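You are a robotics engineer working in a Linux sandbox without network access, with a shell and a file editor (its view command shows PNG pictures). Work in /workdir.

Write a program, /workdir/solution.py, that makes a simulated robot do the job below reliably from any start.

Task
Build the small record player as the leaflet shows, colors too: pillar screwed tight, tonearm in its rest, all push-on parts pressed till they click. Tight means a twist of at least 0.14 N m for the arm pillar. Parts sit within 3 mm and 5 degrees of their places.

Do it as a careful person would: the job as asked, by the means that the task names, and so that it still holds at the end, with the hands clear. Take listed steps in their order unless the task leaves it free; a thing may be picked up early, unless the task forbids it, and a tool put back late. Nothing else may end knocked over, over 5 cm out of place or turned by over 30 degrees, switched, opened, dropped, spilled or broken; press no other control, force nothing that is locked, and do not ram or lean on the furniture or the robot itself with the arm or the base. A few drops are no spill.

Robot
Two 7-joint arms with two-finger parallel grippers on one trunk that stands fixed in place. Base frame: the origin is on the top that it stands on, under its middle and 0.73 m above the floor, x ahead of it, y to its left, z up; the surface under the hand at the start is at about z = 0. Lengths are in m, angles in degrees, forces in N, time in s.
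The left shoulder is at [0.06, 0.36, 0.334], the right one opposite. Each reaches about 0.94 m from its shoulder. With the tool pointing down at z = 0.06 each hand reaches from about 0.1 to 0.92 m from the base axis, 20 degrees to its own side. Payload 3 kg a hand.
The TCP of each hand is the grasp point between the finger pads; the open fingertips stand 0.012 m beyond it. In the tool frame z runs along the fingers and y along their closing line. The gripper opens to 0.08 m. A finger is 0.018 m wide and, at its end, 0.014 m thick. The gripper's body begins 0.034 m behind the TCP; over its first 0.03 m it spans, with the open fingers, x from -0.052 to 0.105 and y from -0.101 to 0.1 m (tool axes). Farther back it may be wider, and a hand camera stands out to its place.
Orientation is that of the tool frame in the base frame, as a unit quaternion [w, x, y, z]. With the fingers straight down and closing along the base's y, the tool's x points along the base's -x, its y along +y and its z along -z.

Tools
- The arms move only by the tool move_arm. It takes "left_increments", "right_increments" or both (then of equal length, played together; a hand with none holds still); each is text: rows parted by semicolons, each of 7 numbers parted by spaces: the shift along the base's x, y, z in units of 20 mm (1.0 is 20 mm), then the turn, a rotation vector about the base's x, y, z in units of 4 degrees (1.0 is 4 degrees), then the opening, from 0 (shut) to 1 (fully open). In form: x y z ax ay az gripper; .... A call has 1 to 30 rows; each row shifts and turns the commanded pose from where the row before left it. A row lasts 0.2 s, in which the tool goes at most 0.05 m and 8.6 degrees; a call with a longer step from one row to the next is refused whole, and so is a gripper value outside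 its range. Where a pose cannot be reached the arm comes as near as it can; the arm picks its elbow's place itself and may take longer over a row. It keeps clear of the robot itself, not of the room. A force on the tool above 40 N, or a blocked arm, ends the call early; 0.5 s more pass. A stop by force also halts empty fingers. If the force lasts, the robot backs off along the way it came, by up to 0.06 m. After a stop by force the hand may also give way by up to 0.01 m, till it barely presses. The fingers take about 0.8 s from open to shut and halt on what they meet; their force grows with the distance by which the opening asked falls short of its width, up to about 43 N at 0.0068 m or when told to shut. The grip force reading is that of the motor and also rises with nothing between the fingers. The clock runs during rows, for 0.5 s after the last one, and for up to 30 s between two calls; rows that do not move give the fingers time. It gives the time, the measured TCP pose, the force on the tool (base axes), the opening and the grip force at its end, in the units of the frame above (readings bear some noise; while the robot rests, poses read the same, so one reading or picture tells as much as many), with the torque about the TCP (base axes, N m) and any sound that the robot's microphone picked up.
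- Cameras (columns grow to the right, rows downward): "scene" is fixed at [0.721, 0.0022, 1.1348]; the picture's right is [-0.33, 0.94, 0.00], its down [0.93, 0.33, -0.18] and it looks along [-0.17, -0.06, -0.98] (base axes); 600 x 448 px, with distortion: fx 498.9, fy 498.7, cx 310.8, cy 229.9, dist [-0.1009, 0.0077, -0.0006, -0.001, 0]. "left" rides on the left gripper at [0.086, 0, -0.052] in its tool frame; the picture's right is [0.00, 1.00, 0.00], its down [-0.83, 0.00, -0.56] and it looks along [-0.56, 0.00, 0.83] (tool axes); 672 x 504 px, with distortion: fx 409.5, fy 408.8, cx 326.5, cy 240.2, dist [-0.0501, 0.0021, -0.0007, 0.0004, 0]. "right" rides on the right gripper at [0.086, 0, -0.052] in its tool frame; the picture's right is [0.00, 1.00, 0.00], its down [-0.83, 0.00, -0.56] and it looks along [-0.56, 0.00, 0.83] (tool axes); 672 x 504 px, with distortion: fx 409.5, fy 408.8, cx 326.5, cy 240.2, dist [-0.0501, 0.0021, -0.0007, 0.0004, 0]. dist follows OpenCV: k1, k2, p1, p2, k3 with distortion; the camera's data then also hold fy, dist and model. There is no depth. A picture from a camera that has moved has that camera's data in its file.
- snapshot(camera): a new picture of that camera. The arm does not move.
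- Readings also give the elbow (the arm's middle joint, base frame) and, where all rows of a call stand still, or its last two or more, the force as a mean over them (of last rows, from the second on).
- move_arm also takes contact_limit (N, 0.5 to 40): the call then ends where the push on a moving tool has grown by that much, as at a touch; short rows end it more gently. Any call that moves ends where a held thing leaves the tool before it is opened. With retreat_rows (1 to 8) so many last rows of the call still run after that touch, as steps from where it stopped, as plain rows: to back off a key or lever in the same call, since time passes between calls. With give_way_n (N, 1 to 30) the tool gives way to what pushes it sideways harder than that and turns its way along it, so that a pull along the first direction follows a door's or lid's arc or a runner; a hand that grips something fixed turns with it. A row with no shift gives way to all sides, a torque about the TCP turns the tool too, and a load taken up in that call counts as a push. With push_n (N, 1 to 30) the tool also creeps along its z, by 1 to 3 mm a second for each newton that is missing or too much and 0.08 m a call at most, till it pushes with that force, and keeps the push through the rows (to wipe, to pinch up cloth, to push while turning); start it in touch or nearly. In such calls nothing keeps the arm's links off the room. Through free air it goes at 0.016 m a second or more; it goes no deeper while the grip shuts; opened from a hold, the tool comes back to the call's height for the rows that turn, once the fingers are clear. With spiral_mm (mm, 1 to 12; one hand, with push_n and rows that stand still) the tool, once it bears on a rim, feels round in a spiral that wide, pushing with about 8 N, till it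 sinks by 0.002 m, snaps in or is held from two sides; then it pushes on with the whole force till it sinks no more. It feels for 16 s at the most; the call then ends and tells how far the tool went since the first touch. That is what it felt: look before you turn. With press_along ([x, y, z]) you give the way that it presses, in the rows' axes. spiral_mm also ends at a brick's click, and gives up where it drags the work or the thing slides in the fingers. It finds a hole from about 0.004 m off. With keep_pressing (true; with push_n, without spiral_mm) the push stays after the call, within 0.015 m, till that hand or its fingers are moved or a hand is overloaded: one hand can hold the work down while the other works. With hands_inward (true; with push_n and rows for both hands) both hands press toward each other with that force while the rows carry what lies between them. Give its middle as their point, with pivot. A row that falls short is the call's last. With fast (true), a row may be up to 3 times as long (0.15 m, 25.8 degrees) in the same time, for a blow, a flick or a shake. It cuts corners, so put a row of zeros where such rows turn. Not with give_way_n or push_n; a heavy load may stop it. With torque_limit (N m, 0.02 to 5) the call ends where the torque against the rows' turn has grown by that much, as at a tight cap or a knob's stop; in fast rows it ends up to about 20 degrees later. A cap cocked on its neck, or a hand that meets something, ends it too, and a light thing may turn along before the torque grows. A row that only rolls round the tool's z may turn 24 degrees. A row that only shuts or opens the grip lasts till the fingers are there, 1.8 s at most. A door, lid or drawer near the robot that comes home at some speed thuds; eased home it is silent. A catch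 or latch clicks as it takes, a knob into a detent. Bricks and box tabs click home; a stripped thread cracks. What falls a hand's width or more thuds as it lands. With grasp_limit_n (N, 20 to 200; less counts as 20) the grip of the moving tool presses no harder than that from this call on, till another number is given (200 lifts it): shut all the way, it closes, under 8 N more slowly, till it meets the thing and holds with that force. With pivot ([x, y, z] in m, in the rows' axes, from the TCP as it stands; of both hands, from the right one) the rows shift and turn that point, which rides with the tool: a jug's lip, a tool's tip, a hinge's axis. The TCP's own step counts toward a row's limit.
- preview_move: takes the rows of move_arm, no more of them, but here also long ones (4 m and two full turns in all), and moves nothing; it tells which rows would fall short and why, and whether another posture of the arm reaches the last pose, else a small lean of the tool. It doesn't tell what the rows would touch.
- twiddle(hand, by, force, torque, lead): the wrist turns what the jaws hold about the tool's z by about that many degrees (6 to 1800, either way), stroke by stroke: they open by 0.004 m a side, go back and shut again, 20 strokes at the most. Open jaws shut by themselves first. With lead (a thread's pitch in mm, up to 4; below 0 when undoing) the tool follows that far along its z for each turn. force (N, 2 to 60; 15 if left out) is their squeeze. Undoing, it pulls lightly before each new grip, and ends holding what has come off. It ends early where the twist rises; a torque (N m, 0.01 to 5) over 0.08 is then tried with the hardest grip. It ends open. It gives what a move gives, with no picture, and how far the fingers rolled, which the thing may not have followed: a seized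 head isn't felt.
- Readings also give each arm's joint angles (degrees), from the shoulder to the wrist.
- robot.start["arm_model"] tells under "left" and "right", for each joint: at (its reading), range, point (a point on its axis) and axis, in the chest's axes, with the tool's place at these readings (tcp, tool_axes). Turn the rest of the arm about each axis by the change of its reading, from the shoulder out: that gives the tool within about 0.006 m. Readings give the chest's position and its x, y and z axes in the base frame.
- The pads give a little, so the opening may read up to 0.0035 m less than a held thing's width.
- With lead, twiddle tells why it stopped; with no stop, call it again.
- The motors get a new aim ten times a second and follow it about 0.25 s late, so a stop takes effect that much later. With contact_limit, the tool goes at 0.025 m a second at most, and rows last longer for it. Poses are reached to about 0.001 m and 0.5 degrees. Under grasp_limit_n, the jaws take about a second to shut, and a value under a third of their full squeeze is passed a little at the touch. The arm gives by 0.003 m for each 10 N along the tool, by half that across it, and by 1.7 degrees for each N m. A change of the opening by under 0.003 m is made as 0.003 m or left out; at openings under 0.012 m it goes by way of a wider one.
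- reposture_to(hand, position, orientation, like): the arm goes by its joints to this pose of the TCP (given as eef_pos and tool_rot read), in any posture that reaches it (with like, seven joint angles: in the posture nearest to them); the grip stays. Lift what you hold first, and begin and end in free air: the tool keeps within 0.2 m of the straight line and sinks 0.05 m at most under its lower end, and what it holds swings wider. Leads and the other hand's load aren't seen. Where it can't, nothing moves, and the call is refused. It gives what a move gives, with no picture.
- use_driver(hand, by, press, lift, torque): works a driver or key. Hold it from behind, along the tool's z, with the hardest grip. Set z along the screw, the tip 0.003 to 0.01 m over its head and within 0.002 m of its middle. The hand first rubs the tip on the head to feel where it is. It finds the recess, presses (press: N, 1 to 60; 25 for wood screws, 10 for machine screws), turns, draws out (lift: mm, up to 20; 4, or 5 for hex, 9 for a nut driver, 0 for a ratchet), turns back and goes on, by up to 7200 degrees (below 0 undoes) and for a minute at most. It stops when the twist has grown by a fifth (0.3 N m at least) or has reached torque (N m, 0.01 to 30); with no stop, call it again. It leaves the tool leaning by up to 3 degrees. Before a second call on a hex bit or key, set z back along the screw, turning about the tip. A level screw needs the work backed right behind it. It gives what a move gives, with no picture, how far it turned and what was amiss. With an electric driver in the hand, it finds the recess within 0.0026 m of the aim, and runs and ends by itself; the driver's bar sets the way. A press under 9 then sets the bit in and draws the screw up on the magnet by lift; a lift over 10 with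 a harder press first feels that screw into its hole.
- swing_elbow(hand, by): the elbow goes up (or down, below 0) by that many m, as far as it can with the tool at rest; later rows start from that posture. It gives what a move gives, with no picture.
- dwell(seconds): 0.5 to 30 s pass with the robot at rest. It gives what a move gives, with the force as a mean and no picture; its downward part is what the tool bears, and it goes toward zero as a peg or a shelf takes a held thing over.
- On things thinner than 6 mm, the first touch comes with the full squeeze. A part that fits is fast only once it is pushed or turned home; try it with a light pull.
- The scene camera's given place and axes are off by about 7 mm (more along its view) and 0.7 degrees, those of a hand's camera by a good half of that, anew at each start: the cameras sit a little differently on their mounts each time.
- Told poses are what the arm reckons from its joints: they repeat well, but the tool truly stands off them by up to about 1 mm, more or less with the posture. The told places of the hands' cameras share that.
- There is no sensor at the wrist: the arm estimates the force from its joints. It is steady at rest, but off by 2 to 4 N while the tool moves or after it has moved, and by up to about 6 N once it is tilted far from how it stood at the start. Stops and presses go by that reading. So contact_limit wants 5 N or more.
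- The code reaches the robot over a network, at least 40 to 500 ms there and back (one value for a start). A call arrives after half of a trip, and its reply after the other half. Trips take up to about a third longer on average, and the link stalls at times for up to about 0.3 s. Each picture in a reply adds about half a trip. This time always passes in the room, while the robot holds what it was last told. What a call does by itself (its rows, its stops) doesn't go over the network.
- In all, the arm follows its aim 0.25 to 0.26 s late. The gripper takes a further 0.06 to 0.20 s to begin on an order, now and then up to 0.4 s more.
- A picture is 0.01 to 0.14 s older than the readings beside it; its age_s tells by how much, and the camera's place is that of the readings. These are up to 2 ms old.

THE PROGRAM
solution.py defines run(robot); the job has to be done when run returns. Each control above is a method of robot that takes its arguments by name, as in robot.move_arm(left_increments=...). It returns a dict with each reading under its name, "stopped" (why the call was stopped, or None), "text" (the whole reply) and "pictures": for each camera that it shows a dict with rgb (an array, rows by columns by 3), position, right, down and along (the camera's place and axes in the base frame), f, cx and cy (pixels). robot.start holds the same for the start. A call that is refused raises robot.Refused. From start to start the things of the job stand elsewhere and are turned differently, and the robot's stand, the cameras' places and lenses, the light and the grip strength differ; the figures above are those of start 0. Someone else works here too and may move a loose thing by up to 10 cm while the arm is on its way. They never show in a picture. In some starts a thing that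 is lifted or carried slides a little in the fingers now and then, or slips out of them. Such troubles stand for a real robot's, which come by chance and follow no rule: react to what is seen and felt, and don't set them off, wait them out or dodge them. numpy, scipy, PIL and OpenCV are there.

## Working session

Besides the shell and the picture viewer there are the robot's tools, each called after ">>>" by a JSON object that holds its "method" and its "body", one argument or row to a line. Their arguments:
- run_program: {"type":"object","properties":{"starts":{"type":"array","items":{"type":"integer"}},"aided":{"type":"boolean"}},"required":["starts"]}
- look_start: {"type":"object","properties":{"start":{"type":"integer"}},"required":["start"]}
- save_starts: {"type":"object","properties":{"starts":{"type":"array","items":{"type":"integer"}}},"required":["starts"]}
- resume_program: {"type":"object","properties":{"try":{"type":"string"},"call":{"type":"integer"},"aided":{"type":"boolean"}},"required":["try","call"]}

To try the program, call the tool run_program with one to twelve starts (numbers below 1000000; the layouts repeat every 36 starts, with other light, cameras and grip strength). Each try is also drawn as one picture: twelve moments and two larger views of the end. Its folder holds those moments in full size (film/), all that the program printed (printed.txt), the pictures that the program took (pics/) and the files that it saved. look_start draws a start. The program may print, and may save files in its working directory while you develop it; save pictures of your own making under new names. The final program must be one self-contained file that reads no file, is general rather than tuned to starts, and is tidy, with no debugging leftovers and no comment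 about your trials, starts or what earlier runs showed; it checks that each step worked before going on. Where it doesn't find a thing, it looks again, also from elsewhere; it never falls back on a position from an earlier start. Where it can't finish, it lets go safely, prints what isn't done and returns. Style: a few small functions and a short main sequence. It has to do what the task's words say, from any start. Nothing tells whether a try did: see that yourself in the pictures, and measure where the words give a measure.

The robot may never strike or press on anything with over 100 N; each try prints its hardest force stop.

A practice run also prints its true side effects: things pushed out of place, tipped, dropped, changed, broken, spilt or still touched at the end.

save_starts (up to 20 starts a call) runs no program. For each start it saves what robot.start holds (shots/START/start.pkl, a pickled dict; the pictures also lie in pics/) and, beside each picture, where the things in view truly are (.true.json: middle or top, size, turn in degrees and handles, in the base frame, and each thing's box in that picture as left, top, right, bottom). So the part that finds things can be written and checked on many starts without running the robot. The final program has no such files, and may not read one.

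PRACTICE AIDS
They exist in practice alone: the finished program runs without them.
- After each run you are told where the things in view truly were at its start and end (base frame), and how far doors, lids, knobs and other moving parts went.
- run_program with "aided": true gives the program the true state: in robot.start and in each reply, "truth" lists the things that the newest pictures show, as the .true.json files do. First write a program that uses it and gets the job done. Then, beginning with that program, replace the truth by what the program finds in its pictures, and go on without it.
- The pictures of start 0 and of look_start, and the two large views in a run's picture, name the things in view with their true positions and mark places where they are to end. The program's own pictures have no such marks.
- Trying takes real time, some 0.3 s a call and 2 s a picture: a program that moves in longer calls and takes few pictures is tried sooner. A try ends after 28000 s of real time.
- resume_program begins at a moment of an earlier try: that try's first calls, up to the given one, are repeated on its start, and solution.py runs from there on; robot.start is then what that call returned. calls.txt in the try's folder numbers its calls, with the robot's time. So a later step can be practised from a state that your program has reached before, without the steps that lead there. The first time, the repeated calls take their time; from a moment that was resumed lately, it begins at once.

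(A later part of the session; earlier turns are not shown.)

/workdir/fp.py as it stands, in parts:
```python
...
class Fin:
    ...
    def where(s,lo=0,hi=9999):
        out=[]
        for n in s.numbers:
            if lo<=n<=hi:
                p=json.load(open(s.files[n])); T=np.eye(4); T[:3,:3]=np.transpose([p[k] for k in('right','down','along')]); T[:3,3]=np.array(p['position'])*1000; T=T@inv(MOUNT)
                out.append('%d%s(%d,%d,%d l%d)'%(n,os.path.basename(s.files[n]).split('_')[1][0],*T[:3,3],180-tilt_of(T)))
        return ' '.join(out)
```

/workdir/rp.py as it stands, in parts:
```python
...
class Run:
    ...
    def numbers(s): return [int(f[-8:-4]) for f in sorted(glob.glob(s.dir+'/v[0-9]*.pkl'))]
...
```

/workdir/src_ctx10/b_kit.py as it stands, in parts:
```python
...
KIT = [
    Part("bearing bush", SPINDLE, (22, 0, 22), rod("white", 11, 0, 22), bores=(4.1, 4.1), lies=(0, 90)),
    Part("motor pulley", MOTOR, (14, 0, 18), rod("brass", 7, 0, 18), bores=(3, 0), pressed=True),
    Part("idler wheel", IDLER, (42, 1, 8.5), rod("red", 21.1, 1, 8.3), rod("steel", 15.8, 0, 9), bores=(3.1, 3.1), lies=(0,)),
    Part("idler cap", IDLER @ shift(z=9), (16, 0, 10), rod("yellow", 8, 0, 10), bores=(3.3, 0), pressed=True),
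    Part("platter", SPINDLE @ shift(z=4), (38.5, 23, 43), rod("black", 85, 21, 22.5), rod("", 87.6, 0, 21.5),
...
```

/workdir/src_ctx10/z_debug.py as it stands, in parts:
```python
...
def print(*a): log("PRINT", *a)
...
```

```bash
cd /workdir && export OMP_NUM_THREADS=1 OPENBLAS_NUM_THREADS=1 && ls runs/033_start328 && cat runs/033_start328/printed.txt && head -5 runs/033_start328/calls.txt && wc -l runs/033_start328/calls.txt && cat t_urges.py && cat src/i_skills.py
```

```text
calls.txt
film
film.png
pics
printed.txt
solution.py
Trying again: the right arm did not get where it was sent: stopped in row 3 (right hand): the held thing left the tool; the commanded pose is now the measured one
Trying again: the left arm did not get where it was sent: stopped in row 3 (left hand): the held thing left the tool; the commanded pose is now the measured one
Trying again: the left arm did not get where it was sent: stopped (left hand): the held thing left the tool; the commanded pose is now the measured one
Trying again: the pivot cap is not where it was
1 1.9 s reposture_to
2 4.0 s reposture_to
3 4.2 s snapshot
4 4.6 s snapshot
5 9.6 s reposture_to
955 runs/033_start328/calls.txt
from fp import *
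import re
for d in sorted(glob.glob('runs/033_start*')+glob.glob('runs/025_start*')):
    T=[]
    for f in sorted(glob.glob(d+'/pics/*.json'),key=lambda f:int(os.path.basename(f).split('_')[0])):
        if 'scene' in f: continue
        p=json.load(open(f)); M=np.eye(4); M[:3,:3]=np.transpose([p[k] for k in('right','down','along')]); M[:3,3]=np.array(p['position'])*1000; T.append((M@inv(MOUNT))[:3,3])
    T=np.array(T); tours=[k for k in range(len(T)-2) if np.ptp(T[k:k+3,:2],axis=0).max()<3]
    c=T[-1,:2]-WELL[:2,3]
    out=[]
    for p in KIT:
        if p.pressed:
            top=45+p.seat[2,3]+p.shape.corners[:,2].max()+45
            near=(norm(T[:,:2]-c-p.seat[:2,3],axis=1)<5)&(np.minimum(abs(T[:,2]-top),abs(T[:,2]-top-40))<2.5)
            out.append('%s %d'%(p.name.split()[0][:5]+p.name.split()[-1][:3],near.sum()))
    print(d[5:],'twiddles',open(d+'/calls.txt').read().count('twiddle'),' '.join(out))


# ---------------------------------------------------------------- handling a part

def look_around(bench, part, arm):
    """Close pictures of the part from all sides, with the other arm's help if this one does not get there."""
    place, views = np.r_[apply(part.pose, part.shape.middle)[:2], apply(part.pose, part.shape.corners)[:, 2].max() + 45], []
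    for arm in (arm, bench.other(arm)):
        views += bench.use(arm).tour(place, bench.terrain()) if len(views) < 3 else []
    return views


def locate(bench, part, setbacks):
    """Takes the part's pose from close pictures, and searches them all over if it is not where it was."""
    views = look_around(bench, part, bench.arms[int(part.centre[1] < 0)])
    part.fit, part.pose = examine(part, part.centre, views, bench.things(part), bench.floor(part), part.pose)
    if part.fit < max(0.68, (0.72 if part.shape.solids[0][0] == "black" else 0.9) - 0.03 * setbacks):
        part.pose = None
        bench.search([part], views, 0.95, {})
        raise Trouble("the %s is not where it was" % part.name)


def seen_in_hand(part, held, view):
    """The part's pose in the tool's frame, as the hand's camera shows it."""
    pose = refine(part.shape, view.tool @ held, [view], (), (3, 0.1, 3, 0.1, 8, 2), (12, 8, 5, 3, 2, 1.5), axes=view.tool[:3, :3])
    pose = inv(view.tool) @ pose
    return pose @ spin(z=-turn_of(inv(held) @ pose)[2] * part.round)


def slide(part, held, view):
    """By how many mm the part has moved across the line of sight from that pose in the hand."""
    before, now = (apply(pose, part.shape.corners) - MOUNT[:3, 3] for pose in (held, seen_in_hand(part, held, view)))
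    return (norm(unit(now) - unit(before), axis=1) * norm(before, axis=1)).mean()


def pick(bench, part, plan):
    """Grips the part, and returns its pose in the tool's frame."""
    arm, tool = bench.use(plan.arm), part.pose @ plan.grasp.tool
    before = tool @ shift(z=-min(20, 60 * abs(tool[2, 1])))
    arm.grip = plan.opening
    arm.travel(before, bench.terrain(), 35)
    view, things = arm.look(), bench.things(part)
    if view.shows(apply(part.pose, part.shape.corners), things).mean() > 0.5 and merit(part, part.pose, [view], things) < 0.3:
        raise Trouble("the %s has moved" % part.name)
    arm.move(shift(z=8) @ before, before, tool, wait=1, pace=4, contact_limit=9)
    if arm.off(tool) > 4:
        raise Trouble("the hand met something on its way to the %s" % part.name)
    arm.move(grip=0, wait=1)
    if abs(arm.opening + 1 - plan.grasp.width) > 3:
        raise Trouble("the fingers did not get the %s" % part.name)
    miss = inv(arm.tool) @ tool
    return shift(y=-miss[1, 3]) @ miss @ inv(plan.grasp.tool)


def hover(bench, arm, tool):
    """Carries what the hand holds to a little above the goal and all that is under it."""
    terrain, load = bench.terrain(), apply(tool, arm.load)
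    arm.travel(tool, terrain, max(0, (terrain.levels[cells(load)][:, 2] - load[:, 2]).max()) + 12)


def gap(arm, tool):
    return arm.tool[2, 3] - tool[2, 3]


def lower(arm, tool):
    """Comes straight down on the goal until it is there or touches."""
    arm.move(shift(z=gap(arm, tool) + 1) @ tool, wait=1)
    arm.move(tool, pace=2.5, wait=1, contact_limit=7)


def feel_in(arm, tool, play):
    """Lowers the held part to within so much of the goal: if need be once more, a little aside on a tall pin, or in a spiral."""
    lower(arm, tool)
    for x, y, least in ((0, 0, play), (1.2, 0, 45), (-0.6, 1, 45), (-0.6, -1, 45)):
        if gap(arm, tool) > least:
            lower(arm, shift(x, y) @ tool)
    if gap(arm, tool) > play:
        arm.move(wait=10, push_n=10, spiral_mm=4, press_along=[0, 0, -1])


def press(arm, tool, needs_click, forces):
    """Presses with one force after the other, until the tool is down or the part has clicked."""
    for force in forces:
        if not arm.clicks and gap(arm, tool) > (-2 if needs_click else 2):
            arm.move(shift(z=-gap(arm, tool) - force / 3 - 2) @ arm.tool, pace=0.8, contact_limit=force)


def screw_tight(arm):
    for _ in range(4):
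        arm.read(arm.robot.twiddle(hand=arm.name, by=1800, force=15, torque=0.22, lead=2.5))
        if "rose to the torque" in arm.reply["text"]:
            return True
    return False


def insert(arm, part, tool):
    """Feels the held part into its seat, and presses or screws it home."""
    screwed = part.name == "arm pillar"
    feel_in(arm, tool, 11 if screwed else 3.5)
    if not screwed and gap(arm, tool) < 8:
        press(arm, tool, part.pressed, [16])
    if gap(arm, tool) > (11.5 if screwed else 4) and not arm.clicks:
        raise Trouble("the %s did not go onto its seat" % part.name)
    part.clicked = screwed and screw_tight(arm)


def withdraw(arm):
    arm.move(shift(z=35) @ arm.tool, pace=10)


def release(arm, terrain, width):
    """Opens wide, so that nothing can hang on a finger, and rises."""
    arm.move(grip=opening_for(terrain, arm.tool, width, 31), wait=1)
    arm.load = arm.load[:0]
    withdraw(arm)


def deliver(bench, part, plan, held):
    """Takes the held part to the goal of the plan; returns its pose there."""
    arm, goal = plan.arm, plan.goal
    seen = seen_in_hand(part, held, arm.look())
    hover(bench, arm, goal @ inv(held))
    view = arm.look()
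    if arm.opening < plan.grasp.width - 6 or min(slide(part, pose, view) for pose in (seen, held)) > (2.5 if plan.host else 6):
        raise Trouble("the %s slid in the fingers" % part.name)
    if plan.host:
        place = inv(bench.poses[plan.host]) @ goal
        bench.refit(plan.host, [view], [(part.shape, view.tool @ held)])
        goal = bench.poses[plan.host] @ place
    if plan.host is PLINTH:
        insert(arm, part, goal @ inv(held))
    else:
        feel_in(arm, goal @ inv(held), 3.5 if plan.host else np.inf)
    return goal


def carry(bench, part, plan):
    """Moves the part as planned; puts it back if that goes wrong while it is still in the hand."""
    arm, held, pose = plan.arm, pick(bench, part, plan), part.pose
    arm.load, arm.clicks, part.pose, part.clicked = apply(held, part.shape.corners), 0, None, False
    try:
        part.pose = deliver(bench, part, plan, held)
    except Trouble:
        arm.move(wait=3)
        if arm.opening > max(2, plan.grasp.width - 8):
            hover(bench, arm, pose @ inv(held))
            lower(arm, pose @ inv(held))
            release(arm, bench.terrain(), plan.grasp.width)
            part.pose = pose
        raise
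    release(arm, bench.terrain(part), plan.grasp.width)
    part.clicked |= arm.clicks > 0


def seat_error(bench, part, arm):
    """The part's pose from its seat, as close pictures show it."""
    views = look_around(bench, part, arm)
    bench.refit(PLINTH, views, [(part.shape, part.pose)], part)
    things, seat = bench.things(part), bench.poses[PLINTH] @ part.seat
    poses = [refine(part.shape, shift(z=rise) @ seat, views, things, (0.5, 0.5, 2, 1, 1, 3)) for rise in range(0, 16, 3)]
    part.fit, part.pose = max(((merit(part, pose, views, things), pose) for pose in poses), key=first)
    if part.fit < 0.55:
        raise Trouble("the %s is not on its seat" % part.name)
    return inv(seat) @ part.pose


def urge(bench, part, plan):
    """Screws the pillar on further, or presses on the top of any other part with the fingertips."""
    arm, seat, screwed = plan.arm, bench.poses[PLINTH] @ part.seat, part.name == "arm pillar"
    height = plan.grasp.tool[2, 3] if screwed else max(part.top, part.waist[2]) + 12
    tool = shift(*part.pose[:3, 3] + UP * height) @ frame(turn=turn_of(plan.goal @ plan.grasp.tool))
    arm.grip, arm.clicks = plan.grasp.width + 9 if screwed else 9 if part.name == "arm rest" else 2.5 * part.bores[1], 0
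    bench.use(arm).travel(tool, bench.terrain(), 20)
    lower(arm, tool)
    if screwed:
        part.clicked = screw_tight(arm)
    else:
        press(arm, shift(z=seat[2, 3] - part.pose[2, 3]) @ tool, part.pressed, [16, 26, 35])
        part.clicked |= arm.clicks > 0
    withdraw(arm)


def settle(bench, part, plan):
    """Makes sure that the part is home."""
    for urged in range(3):
        error = seat_error(bench, part, plan.arm)
        home = norm(error[:3, 3]) < 2.3 and norm(turn_of(error)[:2 if part.round else 3]) < 4
        if home and (part.clicked or urged == 2 or not part.pressed):
            part.built, part.pose = True, bench.poses[PLINTH] @ part.seat
            return
        if urged < 2:
            urge(bench, part, plan)
    raise Trouble("the %s does not go home" % part.name)


def make_room(bench, part):
    """Moves a loose part that lies next to this one."""
    others = [other for other in KIT if other is not part and other.pose is not None and not other.built]
    for distance, other in sorted(((norm(other.centre - part.centre) - other.shape.reach, other) for other in others), key=first):
        if distance < 90 and plan_for(bench, other, seating=False):
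            locate(bench, other, 0)
            plan = plan_for(bench, other, 1, seating=False)
            return carry(bench, other, plan) if plan else None
    raise Trouble("there is no way to take the %s" % part.name)


def advance(bench, part, setbacks):
    """Takes the next step towards building the part in."""
    locate(bench, part, setbacks)
    plan = plan_for(bench, part, min(setbacks, 2.5))
    if plan is None:
        return make_room(bench, part)
    if not (part.clicked and plan.host is PLINTH and norm((part.pose - plan.goal)[:3, 3]) < 10):
        carry(bench, part, plan)
    if plan.host is PLINTH:
        settle(bench, part, plan)


def let_go(bench):
    """Sets down what a hand still holds, and lifts the hands off the table."""
    for arm in bench.arms:
        if len(arm.load) and arm.opening > 2:
            lower(arm, shift(z=-apply(arm.tool, arm.load)[:, 2].min()) @ arm.tool)
        if arm.grip == 0:
            release(arm, bench.terrain(), arm.opening)
        elif arm.tool[2, 3] < 100:
            withdraw(arm)


def build(bench, part):
    """Builds one part in, with a new look over the table when it is lost or things keep going wrong."""
    setbacks, unchecked, places = 0, 0, []
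    for _ in range(20):
        try:
            if part.pose is None or unchecked > 2:
                unchecked, part.sought, places = 0, part.sought + places[-1:], []
                bench.survey()
            if part.pose is None:
                raise Trouble("the %s is not to be seen" % part.name)
            places.append(part.centre)
            advance(bench, part, setbacks)
        except Trouble as trouble:
            print("Trying again:", trouble)
            setbacks, unchecked = setbacks + 1, unchecked + 1
            let_go(bench)
        if part.built:
            return
    raise Trouble("the %s could not be built in" % part.name)


def run(robot):
    bench = Bench(robot)
    try:
        bench.first_survey()
        for part in KIT:
            build(bench, part)
        for arm in bench.arms:
            bench.park(arm)
    except (Trouble, robot.Refused) as trouble:
        let_go(bench)
        print("Stopped:", trouble)
        print("Not done:", ", ".join(part.name for part in KIT if not part.built) or "moving the hands aside")
```

```bash
cd /workdir && export OMP_NUM_THREADS=1 OPENBLAS_NUM_THREADS=1 && cat > tmp/q.py <<'E'
from fp import *
class L(Fin):
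    def __init__(s,name):
        s.dir=glob.glob('/workdir/runs/%s*'%name)[0]
        s.files={int(os.path.basename(f).split('_')[0]):f for f in glob.glob(s.dir+'/pics/*.json') if 'scene' not in f and '/000_' not in f}
        s.numbers=sorted(s.files)
s=L('033_start328')
print(len(s.numbers)); print(s.where(s.numbers[-125],9999))
for p in KIT: print(p.name,p.seat[:3,3].round(1),p.pressed)
E
PYTHONPATH=. python3 tmp/q.py; awk '{printf "%s:%s ", $1, substr($4,1,4)}' runs/033_start328/calls.txt | tr ' ' '\n' | tail -n 420 | tr '\n' ' '; cat x_probe.py
```

```text
536:snap 537:move 538:repo 539:move 540:snap 541:move 542:move 543:snap 544:move 545:repo 546:move 547:move 548:move 549:move 550:move 551:move 552:move 553:repo 554:repo 555:snap 556:snap 557:repo 558:repo 559:snap 560:repo 561:snap 562:repo 563:snap 564:repo 565:snap 566:repo 567:snap 568:repo 569:snap 570:repo 571:snap 572:repo 573:snap 574:repo 575:repo 576:repo 577:snap 578:repo 579:snap 580:repo 581:snap 582:repo 583:snap 584:repo 585:snap 586:repo 587:snap 588:repo 589:snap 590:repo 591:snap 592:repo 593:snap 594:repo 595:snap 596:repo 597:snap 598:repo 599:snap 600:move 601:repo 602:move 603:snap 604:move 605:move 606:snap 607:move 608:repo 609:move 610:move 611:move 612:move 613:repo 614:repo 615:snap 616:snap 617:repo 618:repo 619:snap 620:repo 621:snap 622:repo 623:snap 624:repo 625:snap 626:repo 627:snap 628:repo 629:snap 630:repo 631:snap 632:repo 633:snap 634:repo 635:repo 636:repo 637:snap 638:repo 639:snap 640:repo 641:snap 642:repo 643:snap 644:repo 645:snap 646:repo 647:snap 648:repo 649:snap 650:repo 651:snap 652:repo 653:snap 654:repo 655:snap 656:repo 657:snap 658:repo 659:snap 660:move 661:repo 662:move 663:snap 664:move 665:move 666:snap 667:move 668:repo 669:move 670:snap 671:move 672:move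 673:twid 674:twid 675:move 676:move 677:move 678:repo 679:snap 680:repo 681:snap 682:repo 683:snap 684:repo 685:snap 686:repo 687:snap 688:repo 689:snap 690:repo 691:snap 692:repo 693:snap 694:move 695:repo 696:move 697:snap 698:move 699:move 700:snap 701:move 702:repo 703:move 704:snap 705:move 706:move 707:move 708:move 709:move 710:repo 711:snap 712:repo 713:snap 714:repo 715:snap 716:repo 717:snap 718:repo 719:snap 720:repo 721:snap 722:repo 723:snap 724:repo 725:snap 726:move 727:repo 728:move 729:snap 730:move 731:move 732:snap 733:move 734:repo 735:move 736:snap 737:move 738:move 739:move 740:move 741:move 742:repo 743:snap 744:repo 745:snap 746:repo 747:snap 748:repo 749:snap 750:repo 751:snap 752:repo 753:snap 754:repo 755:snap 756:repo 757:snap 758:move 759:repo 760:snap 761:repo 762:snap 763:repo 764:snap 765:repo 766:snap 767:move 768:repo 769:move 770:snap 771:move 772:move 773:snap 774:move 775:repo 776:move 777:snap 778:move 779:move 780:move 781:move 782:move 783:move 784:repo 785:snap 786:repo 787:snap 788:repo 789:snap 790:repo 791:snap 792:move 793:repo 794:move 795:move 796:move 797:move 798:move 799:move 800:repo 801:snap 802:repo 803:snap 804:repo 805:snap 806:repo 807:snap 808:repo 809:move 810:snap 811:repo 812:snap 813:repo 814:snap 815:repo 816:snap 817:move 818:repo 819:move 820:snap 821:move 822:move 823:snap 824:move 825:repo 826:move 827:snap 828:move 829:move 830:move 831:move 832:move 833:repo 834:snap 835:repo 836:move 837:snap 838:repo 839:snap 840:repo 841:move 842:snap 843:move 844:repo 845:move 846:snap 847:repo 848:snap 849:repo 850:snap 851:repo 852:snap 853:move 854:repo 855:move 856:snap 857:move 858:move 859:snap 860:move 861:repo 862:move 863:snap 864:move 865:move 866:move 867:move 868:move 869:move 870:repo 871:snap 872:repo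 873:snap 874:repo 875:snap 876:repo 877:snap 878:repo 879:move 880:snap 881:repo 882:snap 883:repo 884:snap 885:repo 886:snap 887:move 888:repo 889:move 890:snap 891:move 892:move 893:snap 894:move 895:repo 896:move 897:snap 898:move 899:move 900:move 901:move 902:move 903:move 904:repo 905:move 906:snap 907:move 908:repo 909:snap 910:repo 911:snap 912:move 913:repo 914:snap 915:repo 916:snap 917:move 918:repo 919:move 920:snap 921:move 922:repo 923:move 924:snap 925:move 926:repo 927:move 928:snap 929:move 930:repo 931:move 932:snap 933:move 934:move 935:snap 936:move 937:repo 938:move 939:snap 940:move 941:move 942:move 943:move 944:move 945:move 946:repo 947:snap 948:repo 949:snap 950:repo 951:snap 952:repo 953:snap 954:repo 955:repo import numpy as np
def show(robot, tag):
    r = robot.snapshot(camera="left")
    print(tag, [(t["centre"], t["yaw"], t.get("tilt")) for t in r.get("truth", []) if "rest" in t["name"] or "board" in t["name"]])


def brief(r):
    print("  ", r["time_s"], r["left_eef_pos"], r["left_wrist_force"], r["left_gripper_width"], r["left_finger_force"], r["stopped"], [l for l in r["text"].split("\n") if "heard" in l])Traceback (most recent call last):
  File "/workdir/tmp/q.py", line 1, in <module>
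    from fp import *
  File "/workdir/fp.py", line 2, in <module>
    from rp import *
  File "/workdir/rp.py", line 2, in <module>
    from dev import *
  File "/workdir/dev.py", line 2, in <module>
    exec(''.join(open(f).read() for f in sorted(glob.glob('/workdir/src/[a-y]_*.py'))))
    ~~~~^^^^^^^^^^^^^^^^^^^^^^^^^^^^^^^^^^^^^^^^^^^^^^^^^^^^^^^^^^^^^^^^^^^^^^^^^^^^^^^
  File "<string>", line 6, in <module>
ModuleNotFoundError: No module named 'cv2'
```

```bash
cd /workdir && export OMP_NUM_THREADS=1 OPENBLAS_NUM_THREADS=1 && cp tmp/q.py t_q328.py && python3 t_q328.py; echo; cat mk; which python python3
```

```text
309
636l(553,-43,264 l21) 638l(553,286,230 l0) 640l(552,287,229 l0) 642l(552,286,230 l0) 644l(552,286,230 l0) 646l(461,56,147 l0) 648l(461,56,147 l0) 650l(461,56,147 l0) 653l(461,56,148 l0) 657l(460,56,111 l0) 660l(461,56,76 l0) 669l(430,260,419 l29) 670r(429,-260,419 l29) 673r(508,39,219 l0) 675r(507,39,264 l21) 677r(508,39,220 l0) 679r(508,39,264 l22) 681r(507,-290,229 l0) 683r(508,-290,230 l0) 685r(508,-290,230 l0) 688r(508,-290,229 l0) 692l(508,39,219 l0) 694l(507,39,264 l22) 696l(508,39,220 l0) 698l(507,40,264 l21) 700l(507,370,229 l0) 702l(507,370,229 l0) 704l(507,369,230 l0) 706l(507,370,229 l0) 709l(461,56,147 l0) 711l(461,56,147 l0) 713l(461,56,147 l0) 715l(461,56,147 l0) 719l(460,56,115 l0) 722l(461,56,79 l0) 726l(460,56,100 l0) 736l(460,60,144 l0) 738l(460,59,144 l0) 740l(460,59,144 l0) 742l(460,59,144 l0) 744l(448,249,71 l0) 746l(448,249,71 l0) 748l(448,249,71 l0) 750l(448,249,71 l0) 754l(406,248,57 l0) 758l(404,248,23 l0) 762l(457,57,126 l0) 769l(501,58,137 l0) 771l(501,58,138 l0) 773l(501,58,137 l0) 775l(501,58,138 l0) 777l(561,434,58 l0) 779l(562,434,58 l0) 781l(562,434,58 l0) 783l(561,434,58 l0) 787l(561,436,48 l0) 790l(562,435,14 l0) 794l(427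,59,122 l0) 802l(427,58,138 l0) 804l(427,58,138 l0) 806l(426,57,138 l0) 808l(427,58,138 l0) 810l(631,257,66 l0) 812l(630,257,65 l0) 814l(630,257,66 l0) 816l(631,257,65 l0) 819l(639,354,65 l0) 821l(639,354,66 l0) 823l(639,354,66 l0) 825l(639,354,66 l0) 829l(639,354,58 l0) 832l(639,354,24 l0) 836l(458,58,129 l0) 845l(458,58,148 l0) 847l(458,58,148 l0) 849l(458,58,149 l0) 851l(458,58,148 l0) 861l(458,58,150 l0) 863l(458,58,150 l0) 865l(458,58,151 l0) 867l(459,57,151 l0) 870l(445,306,78 l0) 872l(445,306,79 l0) 874l(445,306,79 l0) 876l(445,306,79 l0) 880l(445,306,71 l0) 883l(444,306,37 l0) 887l(473,127,85 l0) 895l(474,127,141 l0) 898l(473,127,101 l0) 900l(473,127,142 l0) 903l(473,127,101 l0) 907l(714,203,74 l0) 909l(714,203,74 l0) 911l(714,202,74 l0) 913l(714,202,73 l0) 917l(713,203,60 l0) 920l(714,203,25 l0) 924l(569,146,87 l0) 932l(568,146,109 l0) 934l(569,146,110 l0) 936l(569,146,110 l0) 938l(569,146,110 l0) 942l(649,132,74 l0) 944l(648,131,74 l0) 946l(648,131,74 l0) 948l(648,131,74 l0) 952l(648,131,61 l0) 955l(649,132,26 l0) 959l(568,99,88 l0) 968l(568,99,110 l0) 971l(568,99,130 l0) 973l(568,99,110 l0) 976l(568,99,130 l0) 978l(491,414,74 l0) 982l(491,414,74 l0) 986l(490,414,74 l0) 990l(490,414,74 l0) 995l(491,417,62 l12) 998l(490,416,23 l13) 1002l(473,128,85 l0) 1010l(473,127,148 l0) 1012l(473,127,107 l0) 1014l(473,127,148 l0) 1016l(473,127,108 l0)
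bearing bush [  0. -72.   0.] False
motor pulley [ -54.  -100.6    0. ] True
idler wheel [-61.6 -72.1   0. ] False
idler cap [-61.6 -72.1   9. ] True
platter [  0. -72.   4.] False
record weight [  0. -72.  48.] False
arm rest [ 20.  56. -12.] True
arm pillar [-55.  56.   0.] True
tonearm [-55.  56.  30.] False
counterweight [-87.  56.  36.] False
pivot cap [-55.  56.  46.] True
speaker [-40. 125. -14.] False
orange knob [ 55. 143.   0.] True
white knob [55. 97.  0.] True
grille [-40. 125.   0.] True

#!/bin/bash
cd /workdir
if [ "$1" = final ]; then cat src/[a-y]_*.py > solution.py; else cat src/[a-z]_*.py $1 > solution.py; fi
python -m pyflakes solution.py 2>/dev/null | head; python -c "import ast;ast.parse(open('solution.py').read())" && wc -l solution.py
/bin/python
/bin/python3
```

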